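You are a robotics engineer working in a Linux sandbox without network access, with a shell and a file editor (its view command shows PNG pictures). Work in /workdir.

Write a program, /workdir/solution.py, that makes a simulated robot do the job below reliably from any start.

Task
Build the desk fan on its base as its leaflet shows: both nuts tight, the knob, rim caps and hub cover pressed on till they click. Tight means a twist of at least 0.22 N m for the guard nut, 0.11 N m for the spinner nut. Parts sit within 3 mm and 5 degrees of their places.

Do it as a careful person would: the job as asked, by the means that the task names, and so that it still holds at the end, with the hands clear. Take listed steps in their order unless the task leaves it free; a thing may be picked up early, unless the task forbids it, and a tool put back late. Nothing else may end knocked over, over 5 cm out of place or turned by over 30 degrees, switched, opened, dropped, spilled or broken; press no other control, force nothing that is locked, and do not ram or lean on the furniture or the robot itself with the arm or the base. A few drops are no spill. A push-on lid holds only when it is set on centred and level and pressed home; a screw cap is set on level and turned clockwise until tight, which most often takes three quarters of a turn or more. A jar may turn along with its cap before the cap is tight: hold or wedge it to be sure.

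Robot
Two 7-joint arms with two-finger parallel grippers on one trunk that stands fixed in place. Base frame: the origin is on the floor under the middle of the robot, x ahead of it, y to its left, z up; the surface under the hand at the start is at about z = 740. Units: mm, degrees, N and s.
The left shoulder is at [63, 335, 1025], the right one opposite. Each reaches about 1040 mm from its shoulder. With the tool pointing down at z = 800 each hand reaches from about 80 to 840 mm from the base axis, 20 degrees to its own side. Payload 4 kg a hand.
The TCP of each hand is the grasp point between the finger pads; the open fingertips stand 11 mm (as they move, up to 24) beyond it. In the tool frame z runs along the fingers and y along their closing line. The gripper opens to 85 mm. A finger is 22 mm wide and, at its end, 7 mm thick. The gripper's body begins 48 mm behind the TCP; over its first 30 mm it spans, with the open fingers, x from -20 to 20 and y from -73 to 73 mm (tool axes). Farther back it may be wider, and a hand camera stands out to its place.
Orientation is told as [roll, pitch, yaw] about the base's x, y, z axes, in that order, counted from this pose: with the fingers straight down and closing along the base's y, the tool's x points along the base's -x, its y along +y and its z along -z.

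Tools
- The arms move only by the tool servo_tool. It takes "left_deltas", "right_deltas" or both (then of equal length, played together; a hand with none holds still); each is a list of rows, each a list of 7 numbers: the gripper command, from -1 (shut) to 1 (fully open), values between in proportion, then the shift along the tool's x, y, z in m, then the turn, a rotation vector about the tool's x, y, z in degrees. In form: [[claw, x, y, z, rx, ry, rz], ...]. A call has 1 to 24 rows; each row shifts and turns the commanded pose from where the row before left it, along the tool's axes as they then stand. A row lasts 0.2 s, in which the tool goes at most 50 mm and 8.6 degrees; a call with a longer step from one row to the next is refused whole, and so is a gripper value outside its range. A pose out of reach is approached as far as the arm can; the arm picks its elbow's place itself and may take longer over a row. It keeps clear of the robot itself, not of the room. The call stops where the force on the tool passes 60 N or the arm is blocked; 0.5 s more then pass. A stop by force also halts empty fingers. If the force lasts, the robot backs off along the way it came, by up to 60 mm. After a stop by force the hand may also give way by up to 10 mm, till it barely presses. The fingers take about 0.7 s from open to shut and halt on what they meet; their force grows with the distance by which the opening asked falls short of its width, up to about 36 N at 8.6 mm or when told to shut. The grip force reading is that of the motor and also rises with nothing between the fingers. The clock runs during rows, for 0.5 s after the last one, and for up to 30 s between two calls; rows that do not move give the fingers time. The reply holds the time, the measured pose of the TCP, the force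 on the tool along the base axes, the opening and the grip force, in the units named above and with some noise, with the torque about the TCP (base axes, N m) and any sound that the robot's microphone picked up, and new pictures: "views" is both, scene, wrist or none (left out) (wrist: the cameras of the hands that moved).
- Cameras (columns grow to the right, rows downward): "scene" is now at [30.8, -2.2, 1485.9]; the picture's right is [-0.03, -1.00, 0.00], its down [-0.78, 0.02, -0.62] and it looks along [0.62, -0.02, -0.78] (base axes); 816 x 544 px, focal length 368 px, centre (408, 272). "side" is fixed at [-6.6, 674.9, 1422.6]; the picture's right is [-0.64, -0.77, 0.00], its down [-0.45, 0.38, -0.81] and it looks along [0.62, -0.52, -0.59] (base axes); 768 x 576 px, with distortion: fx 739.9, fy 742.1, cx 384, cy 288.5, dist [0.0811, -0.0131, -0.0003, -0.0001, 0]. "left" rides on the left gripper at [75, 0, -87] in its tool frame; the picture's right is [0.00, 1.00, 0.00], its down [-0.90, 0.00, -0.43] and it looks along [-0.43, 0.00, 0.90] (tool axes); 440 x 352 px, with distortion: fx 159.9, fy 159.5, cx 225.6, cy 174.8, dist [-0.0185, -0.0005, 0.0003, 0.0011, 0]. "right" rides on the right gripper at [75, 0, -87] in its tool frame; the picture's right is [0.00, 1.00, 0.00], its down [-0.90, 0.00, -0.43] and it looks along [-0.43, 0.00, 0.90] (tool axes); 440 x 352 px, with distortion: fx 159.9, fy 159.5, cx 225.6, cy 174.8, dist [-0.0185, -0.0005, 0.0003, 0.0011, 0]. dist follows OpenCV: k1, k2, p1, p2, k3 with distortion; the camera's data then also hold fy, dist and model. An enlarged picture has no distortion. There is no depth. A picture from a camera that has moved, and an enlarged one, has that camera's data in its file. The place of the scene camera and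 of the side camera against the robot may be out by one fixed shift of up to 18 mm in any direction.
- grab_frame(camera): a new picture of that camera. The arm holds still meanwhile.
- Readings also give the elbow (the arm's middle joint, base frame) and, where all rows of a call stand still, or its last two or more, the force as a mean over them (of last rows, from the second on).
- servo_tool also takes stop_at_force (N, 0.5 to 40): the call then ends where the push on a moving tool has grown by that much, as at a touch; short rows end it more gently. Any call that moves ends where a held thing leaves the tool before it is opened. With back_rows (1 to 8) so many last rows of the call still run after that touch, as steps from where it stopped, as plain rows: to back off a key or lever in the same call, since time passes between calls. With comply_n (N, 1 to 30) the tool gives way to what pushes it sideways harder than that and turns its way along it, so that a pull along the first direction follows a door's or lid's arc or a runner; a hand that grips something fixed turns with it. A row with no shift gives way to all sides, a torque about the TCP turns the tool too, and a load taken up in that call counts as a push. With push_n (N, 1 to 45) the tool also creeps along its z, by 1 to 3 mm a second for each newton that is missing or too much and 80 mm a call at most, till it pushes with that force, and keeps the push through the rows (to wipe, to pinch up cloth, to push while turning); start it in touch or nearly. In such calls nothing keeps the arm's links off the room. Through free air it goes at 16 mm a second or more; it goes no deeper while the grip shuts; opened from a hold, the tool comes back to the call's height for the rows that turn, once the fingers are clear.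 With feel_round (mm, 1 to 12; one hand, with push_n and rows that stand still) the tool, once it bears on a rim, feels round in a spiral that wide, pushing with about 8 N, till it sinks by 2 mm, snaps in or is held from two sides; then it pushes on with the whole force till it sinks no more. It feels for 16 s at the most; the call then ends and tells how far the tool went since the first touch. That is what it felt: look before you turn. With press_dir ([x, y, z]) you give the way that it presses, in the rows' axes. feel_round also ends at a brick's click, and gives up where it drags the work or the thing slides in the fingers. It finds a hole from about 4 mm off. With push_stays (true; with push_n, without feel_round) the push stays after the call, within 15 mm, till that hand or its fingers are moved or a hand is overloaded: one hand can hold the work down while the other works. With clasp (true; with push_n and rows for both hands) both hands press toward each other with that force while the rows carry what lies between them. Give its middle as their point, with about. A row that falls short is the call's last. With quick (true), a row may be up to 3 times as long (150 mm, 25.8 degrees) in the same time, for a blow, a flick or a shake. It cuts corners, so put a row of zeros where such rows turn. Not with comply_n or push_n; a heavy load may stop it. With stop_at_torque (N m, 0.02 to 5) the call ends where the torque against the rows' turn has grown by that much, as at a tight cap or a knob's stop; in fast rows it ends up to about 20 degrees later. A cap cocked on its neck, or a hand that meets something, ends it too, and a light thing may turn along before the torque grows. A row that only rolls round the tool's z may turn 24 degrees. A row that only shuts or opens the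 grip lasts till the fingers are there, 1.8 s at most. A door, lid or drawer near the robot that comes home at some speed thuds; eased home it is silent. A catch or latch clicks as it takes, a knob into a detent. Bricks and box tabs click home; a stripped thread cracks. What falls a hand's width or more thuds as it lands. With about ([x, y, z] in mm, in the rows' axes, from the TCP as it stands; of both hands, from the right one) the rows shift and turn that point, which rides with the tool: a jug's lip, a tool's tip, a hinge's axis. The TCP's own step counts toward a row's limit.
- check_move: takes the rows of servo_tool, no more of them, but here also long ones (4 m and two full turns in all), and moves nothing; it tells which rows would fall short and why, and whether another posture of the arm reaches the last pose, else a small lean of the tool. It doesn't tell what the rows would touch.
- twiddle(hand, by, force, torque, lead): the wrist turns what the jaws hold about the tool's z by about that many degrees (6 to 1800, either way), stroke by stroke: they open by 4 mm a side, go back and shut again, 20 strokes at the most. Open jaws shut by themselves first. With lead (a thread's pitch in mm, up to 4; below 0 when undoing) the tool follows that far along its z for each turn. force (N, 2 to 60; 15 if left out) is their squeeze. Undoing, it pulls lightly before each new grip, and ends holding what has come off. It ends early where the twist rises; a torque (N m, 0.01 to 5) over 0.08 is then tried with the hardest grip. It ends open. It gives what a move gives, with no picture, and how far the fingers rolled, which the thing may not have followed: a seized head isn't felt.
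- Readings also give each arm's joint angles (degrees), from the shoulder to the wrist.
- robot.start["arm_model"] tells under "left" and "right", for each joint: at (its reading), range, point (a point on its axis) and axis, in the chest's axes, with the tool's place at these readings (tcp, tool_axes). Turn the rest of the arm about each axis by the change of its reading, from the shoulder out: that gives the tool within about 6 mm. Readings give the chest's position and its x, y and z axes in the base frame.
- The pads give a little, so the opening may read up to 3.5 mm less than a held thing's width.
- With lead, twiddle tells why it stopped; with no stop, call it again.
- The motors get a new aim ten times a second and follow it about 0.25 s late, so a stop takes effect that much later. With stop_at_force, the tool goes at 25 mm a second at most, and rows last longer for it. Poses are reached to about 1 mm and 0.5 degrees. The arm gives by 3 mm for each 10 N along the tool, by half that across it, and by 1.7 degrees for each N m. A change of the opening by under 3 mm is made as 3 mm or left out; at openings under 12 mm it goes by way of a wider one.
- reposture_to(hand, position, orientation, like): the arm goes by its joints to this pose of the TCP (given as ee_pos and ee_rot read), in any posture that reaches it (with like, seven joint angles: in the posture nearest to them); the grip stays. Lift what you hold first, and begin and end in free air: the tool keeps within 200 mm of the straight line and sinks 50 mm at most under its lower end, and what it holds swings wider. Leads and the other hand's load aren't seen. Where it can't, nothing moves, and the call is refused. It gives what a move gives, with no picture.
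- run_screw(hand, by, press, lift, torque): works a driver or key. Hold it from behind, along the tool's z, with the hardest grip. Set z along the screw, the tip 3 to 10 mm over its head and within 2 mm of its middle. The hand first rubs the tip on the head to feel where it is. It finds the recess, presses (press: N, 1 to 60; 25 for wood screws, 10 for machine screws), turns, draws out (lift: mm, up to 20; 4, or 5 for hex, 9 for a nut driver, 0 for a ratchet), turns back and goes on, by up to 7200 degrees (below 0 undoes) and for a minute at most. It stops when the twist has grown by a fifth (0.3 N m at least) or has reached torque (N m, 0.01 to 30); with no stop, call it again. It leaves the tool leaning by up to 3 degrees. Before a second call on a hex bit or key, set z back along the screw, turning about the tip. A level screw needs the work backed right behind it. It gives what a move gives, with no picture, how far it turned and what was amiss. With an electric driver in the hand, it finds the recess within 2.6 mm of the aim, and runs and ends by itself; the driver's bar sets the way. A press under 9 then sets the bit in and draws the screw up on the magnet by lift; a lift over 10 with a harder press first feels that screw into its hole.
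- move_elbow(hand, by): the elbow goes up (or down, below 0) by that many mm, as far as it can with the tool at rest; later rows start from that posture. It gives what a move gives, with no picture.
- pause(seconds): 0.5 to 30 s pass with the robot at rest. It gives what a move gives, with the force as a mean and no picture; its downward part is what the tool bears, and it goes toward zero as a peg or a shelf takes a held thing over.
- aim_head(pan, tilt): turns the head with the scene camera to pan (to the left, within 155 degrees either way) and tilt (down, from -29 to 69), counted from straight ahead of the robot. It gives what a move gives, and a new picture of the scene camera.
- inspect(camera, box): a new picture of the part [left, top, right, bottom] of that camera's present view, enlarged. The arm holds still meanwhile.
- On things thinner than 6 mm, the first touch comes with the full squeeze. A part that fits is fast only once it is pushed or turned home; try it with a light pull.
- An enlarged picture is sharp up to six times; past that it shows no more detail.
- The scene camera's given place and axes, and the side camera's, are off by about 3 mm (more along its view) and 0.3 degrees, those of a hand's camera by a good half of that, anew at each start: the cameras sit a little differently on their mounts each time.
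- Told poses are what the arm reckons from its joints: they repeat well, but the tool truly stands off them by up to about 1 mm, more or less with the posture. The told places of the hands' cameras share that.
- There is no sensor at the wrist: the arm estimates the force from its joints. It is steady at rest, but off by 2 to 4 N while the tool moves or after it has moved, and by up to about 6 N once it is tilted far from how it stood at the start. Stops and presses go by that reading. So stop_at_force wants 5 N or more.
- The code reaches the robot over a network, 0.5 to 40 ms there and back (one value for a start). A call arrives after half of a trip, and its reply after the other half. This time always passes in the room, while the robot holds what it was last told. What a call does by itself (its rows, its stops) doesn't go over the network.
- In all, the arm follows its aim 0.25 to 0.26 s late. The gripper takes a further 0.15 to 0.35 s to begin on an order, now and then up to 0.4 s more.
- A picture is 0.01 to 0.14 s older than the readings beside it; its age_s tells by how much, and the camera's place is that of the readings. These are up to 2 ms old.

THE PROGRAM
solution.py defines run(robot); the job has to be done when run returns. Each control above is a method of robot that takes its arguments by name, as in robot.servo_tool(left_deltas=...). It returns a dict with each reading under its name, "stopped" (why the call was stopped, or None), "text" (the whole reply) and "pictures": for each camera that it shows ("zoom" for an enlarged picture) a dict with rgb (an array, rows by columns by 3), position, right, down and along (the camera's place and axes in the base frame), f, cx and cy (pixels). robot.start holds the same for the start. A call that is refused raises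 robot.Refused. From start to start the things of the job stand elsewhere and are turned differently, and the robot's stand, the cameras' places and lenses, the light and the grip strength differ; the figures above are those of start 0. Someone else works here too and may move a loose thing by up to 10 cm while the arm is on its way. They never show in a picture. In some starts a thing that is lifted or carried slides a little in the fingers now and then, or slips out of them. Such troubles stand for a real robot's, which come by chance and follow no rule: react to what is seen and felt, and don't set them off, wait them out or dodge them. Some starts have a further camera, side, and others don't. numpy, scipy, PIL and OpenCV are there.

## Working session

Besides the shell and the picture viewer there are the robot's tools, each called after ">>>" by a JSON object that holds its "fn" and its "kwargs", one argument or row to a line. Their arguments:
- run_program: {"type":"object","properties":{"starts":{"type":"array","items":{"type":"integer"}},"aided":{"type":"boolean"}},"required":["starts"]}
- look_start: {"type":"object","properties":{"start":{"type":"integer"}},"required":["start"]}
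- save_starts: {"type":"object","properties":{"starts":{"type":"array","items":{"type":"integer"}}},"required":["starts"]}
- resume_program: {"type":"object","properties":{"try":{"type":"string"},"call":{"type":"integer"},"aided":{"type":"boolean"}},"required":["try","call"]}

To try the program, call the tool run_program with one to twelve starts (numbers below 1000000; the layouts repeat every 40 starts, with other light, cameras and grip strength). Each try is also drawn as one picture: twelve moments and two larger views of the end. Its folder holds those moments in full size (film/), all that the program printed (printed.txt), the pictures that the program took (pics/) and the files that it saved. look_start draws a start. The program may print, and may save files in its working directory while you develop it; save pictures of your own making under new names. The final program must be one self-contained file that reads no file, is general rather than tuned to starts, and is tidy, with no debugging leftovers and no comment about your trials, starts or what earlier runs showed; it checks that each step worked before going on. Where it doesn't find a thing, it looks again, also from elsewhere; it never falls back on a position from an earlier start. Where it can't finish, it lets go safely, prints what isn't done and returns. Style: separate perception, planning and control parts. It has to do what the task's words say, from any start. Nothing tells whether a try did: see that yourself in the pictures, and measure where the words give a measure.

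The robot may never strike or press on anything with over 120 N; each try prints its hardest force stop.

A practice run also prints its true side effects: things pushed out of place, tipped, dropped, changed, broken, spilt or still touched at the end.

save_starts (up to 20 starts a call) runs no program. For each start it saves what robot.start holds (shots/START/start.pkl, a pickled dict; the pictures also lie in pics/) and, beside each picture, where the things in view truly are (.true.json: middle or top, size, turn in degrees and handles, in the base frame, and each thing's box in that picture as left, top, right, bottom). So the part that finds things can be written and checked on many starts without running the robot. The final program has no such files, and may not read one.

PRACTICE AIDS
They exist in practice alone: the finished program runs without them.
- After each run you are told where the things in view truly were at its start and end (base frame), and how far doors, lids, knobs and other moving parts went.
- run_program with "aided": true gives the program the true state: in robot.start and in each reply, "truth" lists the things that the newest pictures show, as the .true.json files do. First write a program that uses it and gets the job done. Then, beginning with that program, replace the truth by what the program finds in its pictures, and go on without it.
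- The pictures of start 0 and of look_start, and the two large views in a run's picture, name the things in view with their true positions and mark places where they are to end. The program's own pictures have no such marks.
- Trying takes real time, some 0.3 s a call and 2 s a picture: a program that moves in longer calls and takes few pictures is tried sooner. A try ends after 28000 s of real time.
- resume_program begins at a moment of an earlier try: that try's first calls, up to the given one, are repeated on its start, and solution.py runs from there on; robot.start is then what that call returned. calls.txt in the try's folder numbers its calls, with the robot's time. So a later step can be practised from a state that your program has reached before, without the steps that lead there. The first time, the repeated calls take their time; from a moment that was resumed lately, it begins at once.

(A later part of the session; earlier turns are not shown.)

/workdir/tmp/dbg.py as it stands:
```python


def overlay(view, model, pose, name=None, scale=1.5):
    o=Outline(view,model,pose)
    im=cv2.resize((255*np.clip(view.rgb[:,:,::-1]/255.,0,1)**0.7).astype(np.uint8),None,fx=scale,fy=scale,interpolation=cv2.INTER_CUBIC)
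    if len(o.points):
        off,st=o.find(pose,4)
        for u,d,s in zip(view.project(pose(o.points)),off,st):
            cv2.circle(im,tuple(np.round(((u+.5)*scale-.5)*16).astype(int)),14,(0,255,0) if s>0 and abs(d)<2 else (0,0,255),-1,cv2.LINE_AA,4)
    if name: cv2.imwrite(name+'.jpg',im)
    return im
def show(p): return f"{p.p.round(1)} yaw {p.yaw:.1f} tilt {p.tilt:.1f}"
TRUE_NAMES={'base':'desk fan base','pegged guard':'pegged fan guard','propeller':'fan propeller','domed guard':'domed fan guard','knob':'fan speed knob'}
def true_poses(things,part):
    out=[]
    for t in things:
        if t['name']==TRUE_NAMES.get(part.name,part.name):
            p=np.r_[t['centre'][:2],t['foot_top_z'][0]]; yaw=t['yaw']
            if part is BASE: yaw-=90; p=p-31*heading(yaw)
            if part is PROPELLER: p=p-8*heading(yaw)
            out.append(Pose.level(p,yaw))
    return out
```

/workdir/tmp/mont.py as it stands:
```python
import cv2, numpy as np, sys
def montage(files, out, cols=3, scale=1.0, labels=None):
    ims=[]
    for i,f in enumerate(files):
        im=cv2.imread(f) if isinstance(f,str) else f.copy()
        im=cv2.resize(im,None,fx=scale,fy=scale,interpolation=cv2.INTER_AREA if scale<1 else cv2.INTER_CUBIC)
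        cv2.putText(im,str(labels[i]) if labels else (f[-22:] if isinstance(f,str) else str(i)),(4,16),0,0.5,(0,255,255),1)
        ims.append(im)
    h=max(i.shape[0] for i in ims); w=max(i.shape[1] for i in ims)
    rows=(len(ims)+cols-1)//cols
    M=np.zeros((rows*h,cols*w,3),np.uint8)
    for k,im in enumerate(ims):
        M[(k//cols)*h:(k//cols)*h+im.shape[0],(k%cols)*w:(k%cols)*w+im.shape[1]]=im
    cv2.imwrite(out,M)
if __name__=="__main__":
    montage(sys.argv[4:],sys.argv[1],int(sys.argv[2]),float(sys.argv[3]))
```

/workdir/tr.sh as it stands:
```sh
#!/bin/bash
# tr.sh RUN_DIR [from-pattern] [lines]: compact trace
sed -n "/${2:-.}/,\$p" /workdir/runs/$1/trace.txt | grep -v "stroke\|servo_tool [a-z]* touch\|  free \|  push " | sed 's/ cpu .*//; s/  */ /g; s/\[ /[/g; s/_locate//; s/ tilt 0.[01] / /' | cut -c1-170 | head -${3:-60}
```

>>> {"fn": "run_program", "kwargs": {
  "starts": [9,10,11,12,13,15,16,17,29,30,35,36],
  "aided": true
}}

```text
start 9: the program ran to its end; ended at 292 s after 161 calls; force stops 0; side effects: none; picture: runs/031_start9/film.png
truly, at the start (base frame, mm): desk fan base middle [741.0, -37.0, 818.0], turned -92.0 degrees; pegged fan guard middle [732.0, 187.0, 770.0], turned -91.0 degrees; fan propeller middle [647.0, -220.0, 757.0], turned -94.0 degrees; domed fan guard middle [735.0, -375.0, 767.0], turned -94.0 degrees; guard nut middle [789.0, 326.0, 750.0], turned -91.0 degrees; spinner nut middle [719.0, 327.0, 751.0], turned -91.0 degrees; rim cap middle [601.0, 274.0, 751.0], turned -91.0 degrees; rim cap middle [600.0, 224.0, 751.0], turned -91.0 degrees; rim cap middle [600.0, 174.0, 751.0], turned -91.0 degrees; rim cap middle [599.0, 124.0, 751.0], turned -91.0 degrees; hub cover middle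 [601.0, -343.0, 752.0], turned -120.0 degrees; fan speed knob middle [557.0, 446.0, 748.0], turned 80.0 degrees; fan blade tray middle [697.0, -301.0, 745.0], turned -94.0 degrees; fan nuts tray middle [703.0, 228.0, 745.0], turned -91.0 degrees
truly, at the end (base frame, mm): desk fan base middle [745.0, -36.0, 818.0], turned -94.0 degrees; pegged fan guard middle [732.0, 187.0, 770.0], turned -91.0 degrees; fan propeller middle [647.0, -220.0, 757.0], turned -94.0 degrees; domed fan guard middle [735.0, -375.0, 767.0], turned -94.0 degrees; guard nut middle [789.0, 326.0, 750.0], turned -91.0 degrees; spinner nut middle [719.0, 327.0, 751.0], turned -91.0 degrees; rim cap middle [601.0, 274.0, 751.0], turned -91.0 degrees; rim cap middle [600.0, 224.0, 751.0], turned -91.0 degrees; rim cap middle [600.0, 174.0, 751.0], turned -91.0 degrees; rim cap middle [599.0, 124.0, 751.0], turned -91.0 degrees; hub cover middle [601.0, -343.0, 752.0], turned -120.0 degrees; fan speed knob middle [557.0, 446.0, 748.0], turned 80.0 degrees; stock card middle [190.0, -667.0, 851.0], turned -176.0 degrees
Trouble: the right arm does not reach [767. -41. 880.].
Trouble: the right arm does not reach [768. -39. 880.].
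Trouble: the right arm does not reach [767. -40. 880.].
Trouble: the right arm does not reach [767. -41. 880.].
Trouble: the right arm does not reach [768. -41. 880.].
Trouble: the right arm does not reach [769. -42. 880.].
Trouble: the right arm does not reach [770. -41. 880.].
Trouble: the right arm does not reach [771. -41. 880.].
Not done: knob, pegged guard, guard nut, propeller, spinner nut, domed guard, rim cap, rim cap, rim cap, rim c

start 10: the program ran to its end; ended at 784 s after 372 calls; force stops 0; side effects: none; picture: runs/031_start10/film.png
truly, at the start (base frame, mm): desk fan base middle [602.0, 39.0, 818.0], turned -90.0 degrees; pegged fan guard middle [621.0, 230.0, 770.0], turned -91.0 degrees; fan propeller middle [553.0, -158.0, 757.0], turned -94.0 degrees; domed fan guard middle [639.0, -314.0, 767.0], turned -94.0 degrees; guard nut middle [678.0, 369.0, 750.0], turned -91.0 degrees; spinner nut middle [608.0, 370.0, 751.0], turned -91.0 degrees; rim cap middle [490.0, 317.0, 751.0], turned -91.0 degrees; rim cap middle [489.0, 267.0, 751.0], turned -91.0 degrees; rim cap middle [489.0, 217.0, 751.0], turned -91.0 degrees; rim cap middle [488.0, 167.0, 751.0], turned -91.0 degrees; hub cover middle [501.0, -353.0, 752.0], turned -35.0 degrees; fan speed knob middle [535.0, 484.0, 748.0], turned 25.0 degrees; fan blade tray middle [602.0, -239.0, 745.0], turned -94.0 degrees; fan nuts tray middle [591.0, 270.0, 745.0], turned -91.0 degrees; desk fan leaflet middle [875.0, -280.0, 873.0], turned -90.0 degrees
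truly, at the end (base frame, mm): desk fan base middle [364.0, 1.0, 818.0], turned -89.0 degrees; pegged fan guard middle [396.0, 1.0, 866.0], turned -89.0 degrees; fan propeller middle [398.0, -6.0, 874.0], turned -68.0 degrees; domed fan guard middle [396.0, 1.0, 899.0], turned -89.0 degrees; guard nut middle [395.0, 1.0, 851.0], turned -140.0 degrees; spinner nut middle [395.0, 1.0, 895.0], turned -129.0 degrees; rim cap middle [331.0, 64.0, 890.0], turned -134.0 degrees; rim cap middle [459.0, 65.0, 890.0], turned -41.0 degrees; rim cap middle [460.0, -62.0, 890.0], turned -119.0 degrees; rim cap middle [333.0, -63.0, 890.0], turned 152.0 degrees; hub cover middle [396.0, 1.0, 919.0], turned 27.0 degrees; fan speed knob middle [290.0, 0.0, 776.0], turned -33.0 degrees; stock card middle [90.0, -617.0, 851.0], turned -176.0 degrees; fan nuts tray middle [591.0, 270.0, 745.0], turned -91.0 degrees

start 11: the program ran to its end; ended at 790 s after 371 calls; force stops 0; side effects: none; picture: runs/031_start11/film.png
truly, at the start (base frame, mm): desk fan base middle [544.0, 84.0, 818.0], turned 84.0 degrees; pegged fan guard middle [610.0, 291.0, 770.0], turned -88.0 degrees; fan propeller middle [553.0, -154.0, 757.0], turned -89.0 degrees; domed fan guard middle [653.0, -301.0, 767.0], turned -89.0 degrees; guard nut middle [661.0, 433.0, 750.0], turned -88.0 degrees; spinner nut middle [591.0, 431.0, 751.0], turned -88.0 degrees; rim cap middle [476.0, 372.0, 751.0], turned -88.0 degrees; rim cap middle [477.0, 322.0, 751.0], turned -88.0 degrees; rim cap middle [479.0, 272.0, 751.0], turned -88.0 degrees; rim cap middle [480.0, 222.0, 751.0], turned -88.0 degrees; hub cover middle [510.0, -343.0, 752.0], turned -122.0 degrees; fan speed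 knob middle [524.0, 452.0, 752.0], turned 29.0 degrees; fan nuts tray middle [579.0, 330.0, 745.0], turned -88.0 degrees; fan blade tray middle [609.0, -230.0, 745.0], turned -89.0 degrees
truly, at the end (base frame, mm): desk fan base middle [515.0, 26.0, 818.0], turned 85.0 degrees; pegged fan guard middle [484.0, 29.0, 866.0], turned -95.0 degrees; fan propeller middle [487.0, 21.0, 874.0], turned -69.0 degrees; domed fan guard middle [483.0, 29.0, 899.0], turned -95.0 degrees; guard nut middle [484.0, 29.0, 851.0], turned -122.0 degrees; spinner nut middle [484.0, 29.0, 895.0], turned -141.0 degrees; rim cap middle [542.0, -40.0, 890.0], turned -146.0 degrees; rim cap middle [416.0, -30.0, 890.0], turned -50.0 degrees; rim cap middle [426.0, 97.0, 890.0], turned -135.0 degrees; rim cap middle [552.0, 87.0, 890.0], turned -33.0 degrees; hub cover middle [483.0, 29.0, 919.0], turned -82.0 degrees; fan speed knob middle [589.0, 20.0, 776.0], turned -100.0 degrees; stock card middle [90.0, -567.0, 851.0], turned -176.0 degrees; fan nuts tray middle [579.0, 330.0, 745.0], turned -88.0 degrees

start 12: the program ran to its end; ended at 790 s after 374 calls; force stops 0; side effects: none; picture: runs/031_start12/film.png
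truly, at the start (base frame, mm): desk fan base middle [574.0, 90.0, 818.0], turned -91.0 degrees; pegged fan guard middle [641.0, 285.0, 770.0], turned -90.0 degrees; fan propeller middle [554.0, -122.0, 757.0], turned -94.0 degrees; domed fan guard middle [643.0, -278.0, 767.0], turned -94.0 degrees; guard nut middle [696.0, 425.0, 750.0], turned -90.0 degrees; spinner nut middle [626.0, 425.0, 751.0], turned -90.0 degrees; rim cap middle [509.0, 370.0, 751.0], turned -90.0 degrees; rim cap middle [509.0, 320.0, 751.0], turned -90.0 degrees; rim cap middle [509.0, 270.0, 751.0], turned -90.0 degrees; rim cap middle [509.0, 220.0, 751.0], turned -90.0 degrees; hub cover middle [515.0, -322.0, 752.0], turned -82.0 degrees; fan speed knob middle [458.0, 494.0, 748.0], turned -136.0 degrees; fan nuts tray middle [611.0, 325.0, 745.0], turned -90.0 degrees; fan blade tray middle [604.0, -203.0, 745.0], turned -94.0 degrees
truly, at the end (base frame, mm): desk fan base middle [385.0, 51.0, 818.0], turned -91.0 degrees; pegged fan guard middle [416.0, 51.0, 866.0], turned -91.0 degrees; fan propeller middle [419.0, 44.0, 874.0], turned -69.0 degrees; domed fan guard middle [416.0, 51.0, 899.0], turned -91.0 degrees; guard nut middle [416.0, 51.0, 851.0], turned -132.0 degrees; spinner nut middle [416.0, 51.0, 895.0], turned -133.0 degrees; rim cap middle [354.0, 116.0, 890.0], turned -147.0 degrees; rim cap middle [481.0, 113.0, 890.0], turned -37.0 degrees; rim cap middle [478.0, -14.0, 890.0], turned -126.0 degrees; rim cap middle [351.0, -12.0, 890.0], turned 151.0 degrees; hub cover middle [416.0, 51.0, 919.0], turned -92.0 degrees; fan speed knob middle [311.0, 52.0, 776.0], turned -147.0 degrees; stock card middle [90.0, -567.0, 851.0], turned -176.0 degrees; fan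 nuts tray middle [611.0, 325.0, 745.0], turned -90.0 degrees

start 13: the program ran to its end; ended at 860 s after 397 calls; force stops 0; side effects: none; picture: runs/031_start13/film.png
truly, at the start (base frame, mm): desk fan base middle [707.0, 16.0, 818.0], turned 80.0 degrees; pegged fan guard middle [718.0, 239.0, 770.0], turned -93.0 degrees; fan propeller middle [644.0, -196.0, 757.0], turned -92.0 degrees; domed fan guard middle [737.0, -348.0, 767.0], turned -92.0 degrees; guard nut middle [780.0, 376.0, 750.0], turned -93.0 degrees; spinner nut middle [710.0, 379.0, 751.0], turned -93.0 degrees; rim cap middle [591.0, 330.0, 751.0], turned -93.0 degrees; rim cap middle [588.0, 280.0, 751.0], turned -93.0 degrees; rim cap middle [586.0, 230.0, 751.0], turned -93.0 degrees; rim cap middle [583.0, 180.0, 751.0], turned -93.0 degrees; hub cover middle [786.0, -207.0, 752.0], turned -47.0 degrees; fan speed knob middle [641.0, 388.0, 752.0], turned -93.0 degrees; fan nuts tray middle [690.0, 280.0, 745.0], turned -93.0 degrees
truly, at the end (base frame, mm): desk fan base middle [555.0, -16.0, 818.0], turned 82.0 degrees; pegged fan guard middle [524.0, -12.0, 866.0], turned -98.0 degrees; fan propeller middle [527.0, -19.0, 874.0], turned -70.0 degrees; domed fan guard middle [525.0, -12.0, 899.0], turned -98.0 degrees; guard nut middle [524.0, -12.0, 851.0], turned -141.0 degrees; spinner nut middle [524.0, -12.0, 895.0], turned -126.0 degrees; rim cap middle [578.0, -84.0, 890.0], turned -152.0 degrees; rim cap middle [452.0, -66.0, 890.0], turned -37.0 degrees; rim cap middle [470.0, 60.0, 890.0], turned -137.0 degrees; rim cap middle [596.0, 42.0, 890.0], turned -47.0 degrees; hub cover middle [525.0, -12.0, 919.0], turned -52.0 degrees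; fan speed knob middle [628.0, -27.0, 776.0], turned -148.0 degrees; stock card middle [190.0, -617.0, 851.0], turned -176.0 degrees
Trouble: the knob does not click.

start 15: the program ran to its end; ended at 844 s after 376 calls; force stops 0; side effects: none; picture: runs/031_start15/film.png
truly, at the start (base frame, mm): desk fan base middle [688.0, 20.0, 818.0], turned 95.0 degrees; pegged fan guard middle [660.0, 240.0, 770.0], turned -91.0 degrees; fan propeller middle [589.0, -214.0, 757.0], turned -86.0 degrees; domed fan guard middle [698.0, -356.0, 767.0], turned -86.0 degrees; guard nut middle [718.0, 379.0, 750.0], turned -91.0 degrees; spinner nut middle [648.0, 380.0, 751.0], turned -91.0 degrees; rim cap middle [530.0, 328.0, 751.0], turned -91.0 degrees; rim cap middle [529.0, 278.0, 751.0], turned -91.0 degrees; rim cap middle [527.0, 228.0, 751.0], turned -91.0 degrees; rim cap middle [526.0, 178.0, 751.0], turned -91.0 degrees; hub cover middle [715.0, -216.0, 752.0], turned -56.0 degrees; fan speed knob middle [518.0, 494.0, 748.0], turned 76.0 degrees; fan nuts tray middle [631.0, 281.0, 745.0], turned -91.0 degrees; fan blade tray middle [650.0, -288.0, 745.0], turned -86.0 degrees
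truly, at the end (base frame, mm): desk fan base middle [539.0, -23.0, 818.0], turned 95.0 degrees; pegged fan guard middle [508.0, -26.0, 866.0], turned -85.0 degrees; fan propeller middle [510.0, -33.0, 874.0], turned -69.0 degrees; domed fan guard middle [508.0, -26.0, 899.0], turned -85.0 degrees; guard nut middle [508.0, -26.0, 851.0], turned 167.0 degrees; spinner nut middle [508.0, -26.0, 895.0], turned -129.0 degrees; rim cap middle [577.0, -83.0, 890.0], turned -138.0 degrees; rim cap middle [450.0, -95.0, 890.0], turned 148.0 degrees; rim cap middle [438.0, 32.0, 890.0], turned -111.0 degrees; rim cap middle [565.0, 43.0, 890.0], turned -32.0 degrees; hub cover middle [508.0, -26.0, 919.0], turned -42.0 degrees; fan speed knob middle [613.0, -16.0, 776.0], turned 32.0 degrees; stock card middle [140.0, -617.0, 851.0], turned -176.0 degrees

start 16: the program ran to its end; ended at 680 s after 298 calls; force stops 0; side effects: none; picture: runs/031_start16/film.png
truly, at the start (base frame, mm): desk fan base middle [621.0, 90.0, 818.0], turned -90.0 degrees; pegged fan guard middle [631.0, 294.0, 770.0], turned -87.0 degrees; fan propeller middle [549.0, -133.0, 757.0], turned -94.0 degrees; domed fan guard middle [636.0, -288.0, 767.0], turned -94.0 degrees; guard nut middle [679.0, 436.0, 750.0], turned -87.0 degrees; spinner nut middle [609.0, 433.0, 751.0], turned -87.0 degrees; rim cap middle [495.0, 373.0, 751.0], turned -87.0 degrees; rim cap middle [497.0, 323.0, 751.0], turned -87.0 degrees; rim cap middle [500.0, 273.0, 751.0], turned -87.0 degrees; rim cap middle [502.0, 223.0, 751.0], turned -87.0 degrees; hub cover middle [507.0, -241.0, 752.0], turned -106.0 degrees; fan speed knob middle [504.0, 456.0, 752.0], turned -88.0 degrees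; fan blade tray middle [598.0, -214.0, 745.0], turned -94.0 degrees; fan nuts tray middle [599.0, 332.0, 745.0], turned -87.0 degrees
truly, at the end (base frame, mm): desk fan base middle [416.0, 44.0, 818.0], turned -91.0 degrees; pegged fan guard middle [447.0, 43.0, 866.0], turned -91.0 degrees; fan propeller middle [449.0, 36.0, 874.0], turned -71.0 degrees; domed fan guard middle [446.0, 43.0, 899.0], turned -91.0 degrees; guard nut middle [447.0, 43.0, 851.0], turned -133.0 degrees; spinner nut middle [447.0, 43.0, 895.0], turned -134.0 degrees; rim cap middle [495.0, 373.0, 751.0], turned -87.0 degrees; rim cap middle [497.0, 323.0, 751.0], turned -87.0 degrees; rim cap middle [500.0, 273.0, 751.0], turned -87.0 degrees; rim cap middle [502.0, 223.0, 751.0], turned -87.0 degrees; hub cover middle [507.0, -241.0, 752.0], turned -106.0 degrees; fan speed knob middle [342.0, 46.0, 776.0], turned 134.0 degrees; stock card middle [90.0, -567.0, 851.0], turned -176.0 degrees; fan nuts tray middle [599.0, 332.0, 745.0], turned -87.0 degrees
Trouble: the domed guard is no longer held as it was.
Trouble: the fan is not in sight.
Trouble: the fan is not in sight.
Trouble: the fan is not in sight.
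Trouble: the fan is not in sight.
Trouble: the fan is not in sight.
Trouble: the fan is not in sight.
Trouble: the fan is not in sight.
Not done: domed guard, rim cap, rim cap, rim cap, rim cap, hub cover.

start 17: the program ran to its end; ended at 849 s after 397 calls; force stops 0; side effects: none; picture: runs/031_start17/film.png
truly, at the start (base frame, mm): desk fan base middle [573.0, -75.0, 818.0], turned -96.0 degrees; pegged fan guard middle [641.0, 135.0, 770.0], turned -90.0 degrees; fan propeller middle [552.0, -323.0, 757.0], turned -92.0 degrees; domed fan guard middle [645.0, -476.0, 767.0], turned -92.0 degrees; guard nut middle [696.0, 275.0, 750.0], turned -90.0 degrees; spinner nut middle [626.0, 275.0, 751.0], turned -90.0 degrees; rim cap middle [509.0, 220.0, 751.0], turned -90.0 degrees; rim cap middle [509.0, 170.0, 751.0], turned -90.0 degrees; rim cap middle [509.0, 120.0, 751.0], turned -90.0 degrees; rim cap middle [509.0, 70.0, 751.0], turned -90.0 degrees; hub cover middle [524.0, -510.0, 752.0], turned 180.0 degrees; fan speed knob middle [557.0, 408.0, 748.0], turned 21.0 degrees; fan blade tray middle [604.0, -402.0, 745.0], turned -92.0 degrees; fan nuts tray middle [611.0, 175.0, 745.0], turned -90.0 degrees
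truly, at the end (base frame, mm): desk fan base middle [394.0, -105.0, 818.0], turned -96.0 degrees; pegged fan guard middle [425.0, -108.0, 866.0], turned -96.0 degrees; fan propeller middle [428.0, -115.0, 874.0], turned -69.0 degrees; domed fan guard middle [425.0, -108.0, 899.0], turned -6.0 degrees; guard nut middle [425.0, -108.0, 851.0], turned -161.0 degrees; spinner nut middle [425.0, -108.0, 895.0], turned -129.0 degrees; rim cap middle [368.0, -38.0, 890.0], turned -133.0 degrees; rim cap middle [495.0, -51.0, 890.0], turned -33.0 degrees; rim cap middle [482.0, -178.0, 890.0], turned -116.0 degrees; rim cap middle [356.0, -165.0, 890.0], turned 62.0 degrees; hub cover middle [425.0, -108.0, 919.0], turned -142.0 degrees; fan speed knob middle [321.0, -97.0, 776.0], turned -36.0 degrees; fan blade tray middle [604.0, -402.0, 745.0], turned -92.0 degrees
Trouble: the fingers did not get the rim cap.

start 29: the program ran to its end; ended at 961 s after 466 calls; force stops 0; side effects: none; picture: runs/031_start29/film.png
truly, at the start (base frame, mm): desk fan base middle [741.0, -26.0, 818.0], turned -91.0 degrees; pegged fan guard middle [725.0, 177.0, 770.0], turned -90.0 degrees; fan propeller middle [521.0, -214.0, 756.0], turned -73.0 degrees; domed fan guard middle [733.0, -402.0, 767.0], turned -89.0 degrees; guard nut middle [780.0, 317.0, 750.0], turned -90.0 degrees; spinner nut middle [710.0, 317.0, 751.0], turned -90.0 degrees; rim cap middle [593.0, 262.0, 751.0], turned -90.0 degrees; rim cap middle [593.0, 212.0, 751.0], turned -90.0 degrees; rim cap middle [593.0, 162.0, 751.0], turned -90.0 degrees; rim cap middle [593.0, 112.0, 751.0], turned -90.0 degrees; hub cover middle [767.0, -214.0, 752.0], turned 14.0 degrees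; fan speed knob middle [576.0, 413.0, 748.0], turned 15.0 degrees; fan nuts tray middle [695.0, 217.0, 745.0], turned -90.0 degrees; fan blade tray middle [689.0, -331.0, 745.0], turned -89.0 degrees
truly, at the end (base frame, mm): desk fan base middle [427.0, -22.0, 818.0], turned -93.0 degrees; pegged fan guard middle [458.0, -23.0, 866.0], turned -93.0 degrees; fan propeller middle [463.0, -29.0, 874.0], turned -48.0 degrees; domed fan guard middle [457.0, -24.0, 899.0], turned -3.0 degrees; guard nut middle [458.0, -23.0, 851.0], turned -144.0 degrees; spinner nut middle [458.0, -23.0, 895.0], turned -136.0 degrees; rim cap middle [397.0, 43.0, 890.0], turned -135.0 degrees; rim cap middle [524.0, 37.0, 890.0], turned -34.0 degrees; rim cap middle [518.0, -90.0, 890.0], turned -113.0 degrees; rim cap middle [391.0, -84.0, 890.0], turned -30.0 degrees; hub cover middle [457.0, -24.0, 919.0], turned 41.0 degrees; fan speed knob middle [353.0, -18.0, 776.0], turned -16.0 degrees; stock card middle [190.0, -667.0, 851.0], turned -176.0 degrees
Trouble: the right arm does not reach [765. -28. 880.].
Trouble: the right arm does not reach [768. -28. 880.].
Trouble: the knob does not go onto its seat.

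start 30: the program ran to its end; ended at 822 s after 388 calls; force stops 0; side effects: none; picture: runs/031_start30/film.png
truly, at the start (base frame, mm): desk fan base middle [660.0, 8.0, 818.0], turned -82.0 degrees; pegged fan guard middle [674.0, 223.0, 770.0], turned -95.0 degrees; fan propeller middle [493.0, -267.0, 756.0], turned -102.0 degrees; domed fan guard middle [701.0, -349.0, 767.0], turned -89.0 degrees; guard nut middle [741.0, 357.0, 750.0], turned -95.0 degrees; spinner nut middle [671.0, 364.0, 751.0], turned -95.0 degrees; rim cap middle [550.0, 319.0, 751.0], turned -95.0 degrees; rim cap middle [545.0, 269.0, 751.0], turned -95.0 degrees; rim cap middle [541.0, 219.0, 751.0], turned -95.0 degrees; rim cap middle [536.0, 170.0, 751.0], turned -95.0 degrees; hub cover middle [728.0, -212.0, 752.0], turned -1.0 degrees; fan speed knob middle [576.0, 382.0, 752.0], turned 30.0 degrees; fan nuts tray middle [647.0, 265.0, 745.0], turned -95.0 degrees; fan blade tray middle [657.0, -277.0, 745.0], turned -89.0 degrees
truly, at the end (base frame, mm): desk fan base middle [482.0, -30.0, 818.0], turned -82.0 degrees; pegged fan guard middle [512.0, -26.0, 866.0], turned -82.0 degrees; fan propeller middle [516.0, -33.0, 874.0], turned -64.0 degrees; domed fan guard middle [512.0, -26.0, 899.0], turned -82.0 degrees; guard nut middle [512.0, -26.0, 851.0], turned -117.0 degrees; spinner nut middle [512.0, -26.0, 895.0], turned -133.0 degrees; rim cap middle [440.0, 28.0, 890.0], turned -123.0 degrees; rim cap middle [567.0, 45.0, 890.0], turned -42.0 degrees; rim cap middle [584.0, -81.0, 890.0], turned -114.0 degrees; rim cap middle [458.0, -98.0, 890.0], turned 152.0 degrees; hub cover middle [512.0, -26.0, 919.0], turned -58.0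 degrees; fan speed knob middle [408.0, -41.0, 776.0], turned -58.0 degrees; stock card middle [140.0, -617.0, 851.0], turned -176.0 degrees

start 35: the program ran to its end; ended at 831 s after 394 calls; force stops 0; side effects: none; picture: runs/031_start35/film.png
truly, at the start (base frame, mm): desk fan base middle [695.0, 17.0, 818.0], turned -88.0 degrees; pegged fan guard middle [703.0, 224.0, 770.0], turned -92.0 degrees; fan propeller middle [552.0, -184.0, 757.0], turned 48.0 degrees; domed fan guard middle [741.0, -362.0, 767.0], turned -94.0 degrees; guard nut middle [762.0, 362.0, 750.0], turned -92.0 degrees; spinner nut middle [692.0, 364.0, 751.0], turned -92.0 degrees; rim cap middle [574.0, 312.0, 751.0], turned -92.0 degrees; rim cap middle [572.0, 262.0, 751.0], turned -92.0 degrees; rim cap middle [571.0, 212.0, 751.0], turned -92.0 degrees; rim cap middle [569.0, 162.0, 751.0], turned -92.0 degrees; hub cover middle [811.0, -192.0, 752.0], turned -102.0 degrees; fan speed knob middle [647.0, 471.0, 748.0], turned -129.0 degrees; fan blade tray middle [704.0, -287.0, 745.0], turned -94.0 degrees; fan nuts tray middle [674.0, 264.0, 745.0], turned -92.0 degrees
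truly, at the end (base frame, mm): desk fan base middle [454.0, -11.0, 818.0], turned -86.0 degrees; pegged fan guard middle [485.0, -9.0, 866.0], turned -85.0 degrees; fan propeller middle [489.0, -2.0, 874.0], turned 58.0 degrees; domed fan guard middle [485.0, -9.0, 899.0], turned -85.0 degrees; guard nut middle [485.0, -9.0, 851.0], turned -171.0 degrees; spinner nut middle [485.0, -9.0, 895.0], turned -131.0 degrees; rim cap middle [416.0, 49.0, 890.0], turned -114.0 degrees; rim cap middle [543.0, 60.0, 890.0], turned -37.0 degrees; rim cap middle [554.0, -67.0, 890.0], turned -112.0 degrees; rim cap middle [427.0, -78.0, 890.0], turned 148.0 degrees; hub cover middle [485.0, -9.0, 919.0], turned 133.0 degrees; fan speed knob middle [380.0, -17.0, 776.0], turned 177.0 degrees; stock card middle [190.0, -617.0, 851.0], turned -176.0 degrees

start 36: the program ran to its end; ended at 618 s after 299 calls; force stops 0; side effects: dfan spinner is still touched; picture: runs/031_start36/film.png
truly, at the start (base frame, mm): desk fan base middle [641.0, 66.0, 818.0], turned -95.0 degrees; pegged fan guard middle [641.0, 285.0, 770.0], turned -90.0 degrees; fan propeller middle [535.0, -165.0, 757.0], turned -87.0 degrees; domed fan guard middle [641.0, -309.0, 767.0], turned -87.0 degrees; guard nut middle [696.0, 425.0, 750.0], turned -90.0 degrees; spinner nut middle [626.0, 425.0, 751.0], turned -90.0 degrees; rim cap middle [509.0, 370.0, 751.0], turned -90.0 degrees; rim cap middle [509.0, 320.0, 751.0], turned -90.0 degrees; rim cap middle [509.0, 270.0, 751.0], turned -90.0 degrees; rim cap middle [509.0, 220.0, 751.0], turned -90.0 degrees; hub cover middle [482.0, -361.0, 752.0], turned -9.0 degrees; fan speed knob middle [476.0, 538.0, 748.0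], turned -134.0 degrees; fan blade tray middle [594.0, -239.0, 745.0], turned -87.0 degrees; fan nuts tray middle [611.0, 325.0, 745.0], turned -90.0 degrees
truly, at the end (base frame, mm): desk fan base middle [488.0, 23.0, 818.0], turned -106.0 degrees; pegged fan guard middle [518.0, 15.0, 866.0], turned -106.0 degrees; fan propeller middle [523.0, 8.0, 874.0], turned -55.0 degrees; domed fan guard middle [641.0, -309.0, 767.0], turned -87.0 degrees; guard nut middle [518.0, 15.0, 851.0], turned -156.0 degrees; spinner nut middle [320.0, -58.0, 863.0], turned -153.0 degrees; rim cap middle [509.0, 370.0, 751.0], turned -90.0 degrees; rim cap middle [509.0, 320.0, 751.0], turned -90.0 degrees; rim cap middle [509.0, 270.0, 751.0], turned -90.0 degrees; rim cap middle [509.0, 220.0, 751.0], turned -90.0 degrees; hub cover middle [482.0, -361.0, 752.0], turned -9.0 degrees; fan speed knob middle [417.0, 43.0, 776.0], turned 123.0 degrees; fan blade tray middle [594.0, -239.0, 745.0], turned -87.0 degrees; fan nuts tray middle [611.0, 325.0, 745.0], turned -90.0 degrees
Trouble: the knob does not go onto its seat.
Trouble: the spinner nut is not seen in the fingers.
Trouble: the left arm does not reach [319. -59. 805.].
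Trouble: the left arm does not reach [319. -59. 805.].
Trouble: the left arm does not reach [319. -59. 805.].
Trouble: the left arm does not reach [319. -59. 805.].
Trouble: the left arm does not reach [319. -59. 805.].
Trouble: the left arm does not reach [319. -59. 805.].
Trouble: the left arm does not reach [319. -59. 805.].
Not done: spinner nut, domed guard, rim cap, rim cap, rim cap, rim cap, hub cover.
Trouble in taking the hands clear: the left arm does not reach [319. -59. 805.].
Trouble in taking the hands clear: the left arm does not reach [319. -59. 805.].
Trouble in taking the hands clear: the left arm does not reach [319. -59. 805.].
```

```bash
cd /workdir; ./tr.sh 031_start9 . 22; echo; ./tr.sh 031_start29 . 14
```

```text
[14.1 #7] o001_base_base [779.6 -46.2 740. ] yaw 178.7 s 0.81 moved [1.6 -0.2 0. ] err [7.6 -8.1 0. ] yaw 0.7
[19.6 #10] o002_base [771.6 -38. 740. ] yaw 178.3 s 0.91 moved [-8. 8.2 0. ] err [-0.4 0.1 0. ] yaw 0.3
[19.6 #10] loose [('pegged guard', [730.0, 188.0]), ('domed guard', [734.0, -376.0]), ('propeller', [646.0, -214.0]), ('hub cover', [598.0, -342.0]), ('guard nut', [786.0
[19.6 #10] true [('fan speed', [557.0, 446.0, 748.0], 0)]
[19.6 #10] head mount [-7.8 4.9 4.8]
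[19.6 #10] draw_base_near
[19.6 #10] take right base
[27.9 #12] o003_base [772.1 -39.2 740. ] yaw 178.3 s 0.90 moved [0.5 -1.2 0. ] err [0.1 -1.1 0. ] yaw 0.3
[29.6 #14] o004_base [771.6 -38.6 740. ] yaw 178.4 s 0.91 moved [-0.4 0.6 0. ] err [-0.3 -0.5 0. ] yaw 0.4
[34.9 #16] lowered right touch False at [-0.1 0. -0.6] F [-1.1 -0.7 0.7] foot 
[36.2 #17] gripped [766.8 -40.7 871.6] [-0.8 12. -161.4] w 28.1 wrist -9 grasp [-22.2 0. 129.8]
[40.2 #20] MOVE FAILED right [767. -40.5 880. ] [-2. -1.1 -7.5] [18. 68. -23. 26. 22. 77. -9.] w 28.1
[40.2 #20] >>> Trouble: the right arm does not reach [767. -41. 880.].
[40.2 #20] STATE 20
[40.2 #20] free_hands
[49.2 #25] (move repeated) right [735.3 -53.9 985. ] [-0. -0.8 0. ] [18. 59. -23. 24. 20. 87. -9.]
[52.8 #26] survey
[53.8 #29] o005_base [773.1 -36.8 740. ] yaw 177.8 s 0.90 moved [2.1 -0.4 0. ] err [0.1 0.2 0. ] yaw -0.2
[53.8 #29] loose [('pegged guard', [730.0, 188.0]), ('domed guard', [734.0, -376.0]), ('propeller', [646.0, -214.0]), ('hub cover', [598.0, -342.0]), ('guard nut', [786.0
[53.8 #29] true [('fan speed', [557.0, 446.0, 748.0], 0)]
[53.8 #29] draw_base_near
[53.8 #29] take right base

[14.2 #7] o001_base_base [789.9 -27.7 740. ] yaw -179.6 s 0.56 moved [3.9 -1.7 0. ] err [17.9 -1.2 0. ] yaw 1.4
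[19.8 #10] o002_base [771.8 -24.5 740. ] yaw 179.6 s 0.93 moved [-18. 3.2 -0. ] err [-0.2 2. -0. ] yaw 0.6
[19.8 #10] loose [('pegged guard', [724.0, 180.0]), ('domed guard', [734.0, -400.0]), ('propeller', [518.0, -206.0]), ('hub cover', [766.0, -212.0]), ('guard nut', [776.0
[19.8 #10] true [('fan speed', [576.0, 413.0, 748.0], 0)]
[19.8 #10] head mount [-2.2 8.1 17.7]
[19.8 #10] draw_base_near
[19.8 #10] take right base
[32.5 #13] o003_base [770.2 -26.1 740. ] yaw 179.5 s 0.95 moved [-1.6 -1.6 -0. ] err [-1.7 0.4 -0. ] yaw 0.5
[34.2 #15] o004_base [770.3 -26.3 740. ] yaw 179.5 s 0.97 moved [0. -0.2 -0. ] err [-1.7 0.3 -0. ] yaw 0.5
[39.6 #17] lowered right touch False at [-0.3 0.3 -0.2] F [-0.7 -2.2 1. ] foot 
[40.9 #18] gripped [767. -29.1 872. ] [-7.9 -10.8 59.9] w 28.0 wrist -144 grasp [20.7 0. 129.4]
[44.7 #21] MOVE FAILED right [765.3 -28.4 880.1] [-1.3 -0.2 -5.2] [23. 66. -0. 26. 0. 75. -143.] w 28.0
[44.7 #21] >>> Trouble: the right arm does not reach [765. -28. 880.].
[44.7 #21] STATE 21
```

```bash
cd /workdir; ./tr.sh 031_start16 "Fitted the spinner" 40
```

```text
[570.3 #224] >>> Fitted the spinner nut.
[570.3 #224] STATE 224
[570.3 #224] take right domed guard 
[573.1 #226] (move repeated) right [345.7 -13.2 985. ] [-0.3 -0.5 -0.4] [-35. 37. -84. 121. 15. 26. 130.]
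[579.9 #229] o049_domed_guard [636.5 -289.3 744. ] yaw -3.7 s 0.87 moved [4.5 -1.3 0. ] err [-0.5 -1.3 0. ] yaw 0.3
[583.9 #231] o050_domed_guard [636.6 -288.9 744. ] yaw -3.7 s 0.84 moved [0.1 0.4 0. ] err [-0.4 -0.9 0. ] yaw 0.3
[587.9 #233] lowered right touch False at [0.3 -0.3 -1.2] F [-0.9 0.3 -0.9] foot 
[589.0 #234] gripped [637.2 -288.8 804.1] [0. -0.1 -173.6] w 29.6 wrist -4 grasp [-0.5 0. 60.1]
[590.7 #235] put_on right domed guard
[594.3 #238] o051_base [446.4 42.3 739.8] yaw 179.1 s 0.94 moved [-0.6 -1. -0. ] err [-0.6 -1.1 -0.2] yaw 0.1
[594.3 #239] o052_held_domed_guard [440.1 -90.2 924.4] yaw -1.1 tilt 0.2 s 0.78 moved [0.8 -0.9 0. ] err [0.1 -0.2 0.4] yaw -0.1
[602.0 #243] lowered right touch True at [0.4 -0. 11.2] F [0.2 0.7 0.7] foot [447.4 42. 144.4]
[605.8 #244] servo_tool right stopped in row 2 (right hand): the held thing left the tool; the commanded pose is now the | p [445.7 44.8 946.4] F [0.4 0.6 0.4] w 0.0
[605.8 #244] FELT ROUND right foot [445.8 43.8 146.3] [0.4 0.6 0.4] ['the right tool went since the first touch: [-1.4, 1.9, 2.1]', 'stopped in row 2 (right hand): the he
[607.0 #245] lowered right touch True at [-0.1 0.1 13.3] F [0.4 -0.2 1. ] foot [445.6 43.9 146.3]
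[608.5 #246] MOVE FAILED right [445.6 44.9 985. ] [0.5 0.4 -0.1] [35. 35. -16. 70. 9. 76. -41.] w 0.0
[608.5 #246] >>> Trouble: the domed guard is no longer held as it was.
[608.5 #246] STATE 246
[608.5 #246] free_hands
[613.2 #248] survey
[614.2 #251] o053_base [443.5 44.8 739.8] yaw 178.3 s 0.51 moved [-3. 2.5 0. ] err [-3.5 1.3 -0.2] yaw -0.7
[614.2 #251] loose [('domed guard', [1036.0, 402.0]), ('hub cover', [500.0, -240.0]), ('rim cap', [498.0, 224.0]), ('rim cap', [494.0, 374.0]), ('rim cap', [496.0, 274.0]
[614.2 #251] true [('domed fan', [446.0, 43.0, 899.0], 0)]
[618.5 #253] o054_base [447.3 43.3 739.8] yaw 179.1 s 0.31 moved [3.8 -1.5 -0. ] err [0.3 -0.2 -0.2] yaw 0.1
[618.5 #254] o055_base [416.6 128.6 739.8] yaw -138.3 s 0.28 moved [-26.9 83.8 -0. ] err [-30.4 85.1 -0.2] yaw 42.7
[618.5 #254] >>> Trouble: the fan is not in sight.
[618.5 #254] STATE 254
[618.5 #254] free_hands
[622.5 #255] survey
[623.5 #258] o056_base [443.5 44.8 739.8] yaw 178.3 s 0.51 moved [-0. -0. 0.] err [-3.5 1.3 -0.2] yaw -0.7
[623.5 #258] loose [('domed guard', [1036.0, 402.0]), ('hub cover', [500.0, -240.0]), ('rim cap', [498.0, 224.0]), ('rim cap', [496.0, 274.0]), ('rim cap', [494.0, 374.0]
[623.5 #258] true [('domed fan', [446.0, 43.0, 899.0], 0)]
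[627.7 #260] o057_base [447.3 43.4 739.8] yaw 179.1 s 0.32 moved [3.8 -1.3 -0. ] err [0.3 -0. -0.2] yaw 0.1
[627.7 #261] o058_base [453.9 93.2 739.8] yaw 152.1 s 0.38 moved [10.4 48.5 0. ] err [6.9 49.8 -0.2] yaw -26.9
[627.7 #261] >>> Trouble: the fan is not in sight.
[627.7 #261] STATE 261
[627.7 #261] free_hands
[631.8 #262] survey
[632.9 #265] o059_base [443.5 44.7 739.8] yaw 178.3 s 0.52 moved [0. -0. 0.] err [-3.5 1.3 -0.2] yaw -0.7
[632.9 #265] loose [('domed guard', [1036.0, 402.0]), ('hub cover', [500.0, -240.0]), ('rim cap', [498.0, 224.0]), ('rim cap', [496.0, 274.0]), ('rim cap', [494.0, 374.0]
```

```bash
cd /workdir; ./tr.sh 031_start36 "take . *knob\|take left knob" 200 | grep -v "STATE" | sed -n '1,32p'; echo ...; ./tr.sh 031_start36 "Fitted the propeller" 26
```

```text
[91.4 #55] take left knob 
[98.6 #58] (move repeated) left [470. 538. 985.] [-0.3 -0.6 0.5] [-22. 23. 8. 88. -3. 68. -0.]
[98.6 #59] o011_knob [475.7 538. 740. ] yaw -0.2 s 0.88 moved [5.7 -0. 0. ] err [-0.3 -0. 0. ]
[102.0 #61] o012_knob [475.8 538.1 740. ] yaw -2.8 s 0.84 moved [0.1 0.1 0. ] err [-0.2 0.1 0. ]
[107.3 #63] lowered left touch False at [0.2 -0.3 0. ] F [-0.2 -0.4 -0.1] foot 
[108.7 #64] gripped [475.9 537.4 766.3] [0.3 0. -150.3] w 27.6 wrist -3 grasp [0.2 -0. 26.3]
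[110.8 #65] put_on left knob
[115.8 #68] o013_base [482.6 27.4 740.2] yaw 175.2 s 0.96 moved [0.4 0.1 0. ] err [-0.3 0.1 0.2] yaw 0.2
[119.4 #70] o014_held_knob [377.7 35.5 806.4] yaw 131.0 tilt 0.2 s 1.00 moved [0.8 -1.4 4.5] err [0.7 -1.5 1.4]
[119.4 #70] o015_base [482.7 27.5 740.2] yaw 175.2 s 0.77 moved [0.1 0.2 0. ] err [-0.2 0.2 0.2] yaw 0.2
[124.0 #73] lowered left touch True at [0.7 -0.2 4.9] F [1.2 -0.6 0.7] foot [378.4 36.1 30.9]
[131.9 #74] servo_tool left stopped in row 2 (left hand): it sank and bears again, or is held from two sides; the comm | p [376.6 37. 792.9] F [0.4 -0.9 0. ] w 27.6
[131.9 #74] FELT ROUND left foot [377.3 35.5 31.1] [0.4 -0.9 0. ] ['the left tool went since the first touch: [-0.7, -0.6, 0.2]', 'stopped in row 2 (left hand): it sank a
[133.0 #75] lowered left touch True at [0.2 0. 5.3] F [-0.4 -0.6 -0.6] foot [377.5 35.5 31. ]
[138.1 #78] o016_base [481.7 27.4 740.2] yaw 175.3 s 0.95 moved [-1. -0.2 0. ] err [-0.2 0.1 0.2] yaw 0.3
[141.7 #80] o017_held_knob [376.4 35.7 806.2] yaw 133.7 tilt 0.2 s 1.00 moved [-0.1 -0.2 4.5] err [0.4 -1.3 2.2]
[141.7 #80] o018_base [481.6 27.7 740.2] yaw 175.3 s 0.81 moved [-0.1 0.4 0. ] err [-0.3 0.4 0.2] yaw 0.3
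[146.1 #83] lowered left touch True at [0.6 -0.6 8.5] F [-0.2 -0.5 0.4] foot [377.2 35.8 34.5]
[155.3 #84] servo_tool left stopped in row 2 (left hand): it sank and bears again, or is held from two sides; the comm | p [373.8 36.7 791.6] F [-3.5 -1.3 -0.2] w 27.6
[155.3 #84] FELT ROUND left foot [374.6 34.9 34.4] [-3.5 -1.3 -0.2] ['the left tool went since the first touch: [-2.7, -1.1, 0.0]', 'stopped in row 2 (left hand): it sank
[156.5 #85] lowered left touch True at [0.2 0.3 8.7] F [-3.3 -1.9 0.1] foot [374.7 35.2 34.5]
[160.6 #86] >>> Trouble: the knob does not go onto its seat.
[160.6 #86] free_hands
[160.6 #86] set_down left
[168.7 #89] lowered left touch True at [0.7 0.4 12.6] F [0.4 0. 0.2] foot [280.7 100.5 6.6]
[177.9 #93] survey
[179.0 #96] o019_base [477.2 29.4 740.2] yaw 174.7 s 0.84 moved [-4.4 1.7 -0. ] err [-1.7 1.1 0.2] yaw -0.3
[179.0 #96] loose [('pegged guard', [638.0, 288.0]), ('domed guard', [642.0, -310.0]), ('propeller', [534.0, -158.0]), ('hub cover', [478.0, -360.0]), ('guard nut', [694.
[179.0 #96] true [('fan speed', [284.0, 101.0, 748.0], 0)]
[183.1 #98] o020_base [479.1 27.9 740.2] yaw 174.9 s 0.94 moved [1.9 -1.5 0. ] err [0.2 -0.4 0.2] yaw -0.1
[183.1 #98] o021_turned_base [479.1 27.9 740.2] yaw 174.9 s 1.02 moved [0. -0. 0.] err [0.3 -0.4 0.2] yaw -0.1
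[188.8 #101] o022_base [479.5 27.9 740.2] yaw 174.9 s 0.99 moved [0.4 0. -0. ] err [0.6 -0.4 0.2] yaw -0.1
...
[472.7 #217] >>> Fitted the propeller.
[472.7 #217] STATE 217
[472.7 #217] steady right
[474.1 #219] o051_base [478.2 27.5 740.4] yaw 175.2 s 0.98 moved [-0.4 0.2 0. ] err [-0.7 -0.8 0.4] yaw 0.2
[486.9 #222] lowered right touch True at [0.2 -0.3 5.5] F [-1. 0.5 3. ] foot 
[489.0 #223] take left spinner nut 
[491.0 #225] o052_spinner_nut [625.7 425.3 744. ] yaw 4.5 s 0.85 moved [1.7 -2.7 0. ] err [-0.3 0.3 0. ]
[494.4 #227] o053_spinner_nut [625.8 424.9 744. ] yaw 15.3 s 0.74 moved [0.1 -0.4 0. ] err [-0.2 -0.1 0. ]
[499.6 #229] lowered left touch False at [0.3 -0.1 -0.1] F [-1.2 -0.6 0.3] foot 
[500.7 #230] gripped [625.9 424.9 770.9] [0.3 0.3 -175.6] w 26.1 wrist -7 grasp [-0.2 -0. 26.9]
[502.6 #231] put_on left spinner nut
[509.4 #234] (move repeated) left [478.2 27.5 985. ] [0.2 -0.6 -0.6] [29. 32. -11. 76. 6. 73. -6.]
[509.4 #235] o054_base [478.5 28.4 740.4] yaw 175.4 s 0.95 moved [0.3 0.9 0. ] err [-0.4 0.1 0.4] yaw 0.4
[511.3 #237] o055_held_spinner_nut [479.7 28.1 921. ] yaw 152.0 tilt 0.2 s 0.97 moved [1.4 -1. 2. ] err [0.7 -0.9 2. ] TRUETILT 1
[511.3 #237] o056_base [478.9 28.7 740.5] yaw 175.4 s 0.78 moved [0.4 0.3 0. ] err [-0. 0.4 0.5] yaw 0.4
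[515.7 #240] lowered left touch False at [0.8 -0.4 5.2] F [1.9 0.3 8.4] foot [479.8 28.2 155.3]
[532.4 #241] FELT ROUND left foot [480.1 30.6 155. ] [1.2 4.1 3.3] ['the left tool went since the first touch: [0.2, 1.8, -0.3]']
[533.8 #242] lowered left touch True at [0. 0.1 5.2] F [-0.3 0.7 0.2] foot [480.1 30.7 155. ]
[537.8 #245] o057_base [470.5 34.5 740.5] yaw 175.5 s 0.21 moved [-8.4 5.7 -0. ] err [-47.3 20. 0.5] yaw 11.5
[537.8 #246] o058_base [517.8 14.4 740.5] yaw 133.7 s 0.61 moved [39. -14.4 0. ] err [0. -0.1 0.5] yaw -30.3
[542.4 #249] o059_held_spinner_nut [518.1 12.3 918.9] yaw 101.9 tilt 0.2 s 0.44 moved [0.3 -1.9 0. ] err [0.1 -2.7 10.9] TRUETILT 16
[542.4 #249] >>> Trouble: the spinner nut is not seen in the fingers.
[542.4 #249] STATE 249
[542.4 #249] free_hands
[542.4 #249] set_down left
[549.9 #254] MOVE FAILED left [319. -58.7 805. ] [0.2 1.8 81.8] [45. 32. -16. 97. 10. 52. -14.] w 26.1
```

```bash
cd /workdir; cat tmp/ld.py; grep -h "mount" runs/031_start36/trace.txt | cut -c1-200; for s in 9 10 11 12 13 15 16 17 29 30 35 36; do echo "== $s"; grep -h "_held_" runs/031_start$s/trace.txt | sed 's/.*locate_held_//; s/\[ */[/g; s/  */ /g' | awk '{$2="";$3="";$4=""; print}' | sed 's/ yaw [-0-9.]* tilt/ t/; s/ cpu.*//; s/ *] */] /g' | awk -F'moved' '{split($2,a,/[][ ]+/); if (a[2]^2+a[3]^2+a[4]^2>2.0) print}'; done
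```

```text
import pickle,sys,numpy as np,cv2
sys.path.insert(0,'/workdir/tmp')
from mont import montage
def data(n): return pickle.load(open(f'/workdir/runs/019_start{n}/data.pkl','rb'))
def src():
    import glob
    g={}
    exec(''.join(open(f).read() for f in sorted(glob.glob('/workdir/src/[a-z]_*.py')))+open('/workdir/tmp/dbg.py').read(),g)
    return g
import json,glob
def pics(run):
    out=[]
    for f in sorted(glob.glob(f'/workdir/runs/{run}/pics/*_zoom.json')):
        j=json.load(open(f)); out.append((f,j))
    return out
def load(f):
    j=json.load(open(f)); j=dict(j); j['rgb']=cv2.imread(f.replace('.json','.png'))[:,:,::-1].copy(); return j
[  18.7 #10]    head mount [-8.8 11.4 -0.9]
[  70.2 #38]    mount [ 0.7 -0.4  1.7] [-0.04, 0.04, 0.04] [481.9  26.1 740.1] yaw 174.9 tilt 0.0 err [-1.  -1.2  0.1] yaw -0.1 gains [1.02, 0.96, 0.94]
[  91.4 #55]    mount [ 0.  -0.1  0.6] [-0.29, 0.13, -0.01] [482.1  27.3 740.2] yaw 175.2 tilt 0.0 err [-0.8 -0.   0.2] yaw 0.2 gains [1.02, 0.97, 0.93]
== 9
== 10
== 11
knob    t 0.1 s 0.89 moved [1.1 -1.2 0.] err [0.7 -0.9 -0.5] 
== 12
== 13
rim_cap    t 0.2 s 1.00 moved [-1.2 -0.9 0.] err [-1.9 -1. -1.2] 
== 15
== 16
pegged_guard    t 0.2 s 0.95 moved [-0.1 1.8 -0.] err [0.6 0.6 0.8] yaw -0.4
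== 17
domed_guard    t 0.1 s 0.81 moved [0.8 -1.3 0.] err [1.6 1. 0.1] yaw 0.5
== 29
pegged_guard    t 0.2 s 0.95 moved [1.2 1.2 0.] err [1.1 0.2 1.3] yaw -0.2
== 30
== 35
pegged_guard    t 0.4 s 0.92 moved [1.8 1.4 -0.] err [0.2 0.7 0.6] yaw -0.2
hub_cover    t 0.1 s 0.91 moved [0.6 1.8 0.] err [0.3 1.6 2.5] TRUETILT 5
== 36
knob    t 0.2 s 1.00 moved [0.8 -1.4 4.5] err [0.7 -1.5 1.4] 
knob    t 0.2 s 1.00 moved [-0.1 -0.2 4.5] err [0.4 -1.3 2.2] 
spinner_nut] t 0.2 s 0.97 moved [1.4 -1. 2.] err [0.7 -0.9 2.] TRUETILT 1
spinner_nut    t 0.2 s 0.44 moved [0.3 -1.9 0.] err [0.1 -2.7 10.9] TRUETILT 16
```

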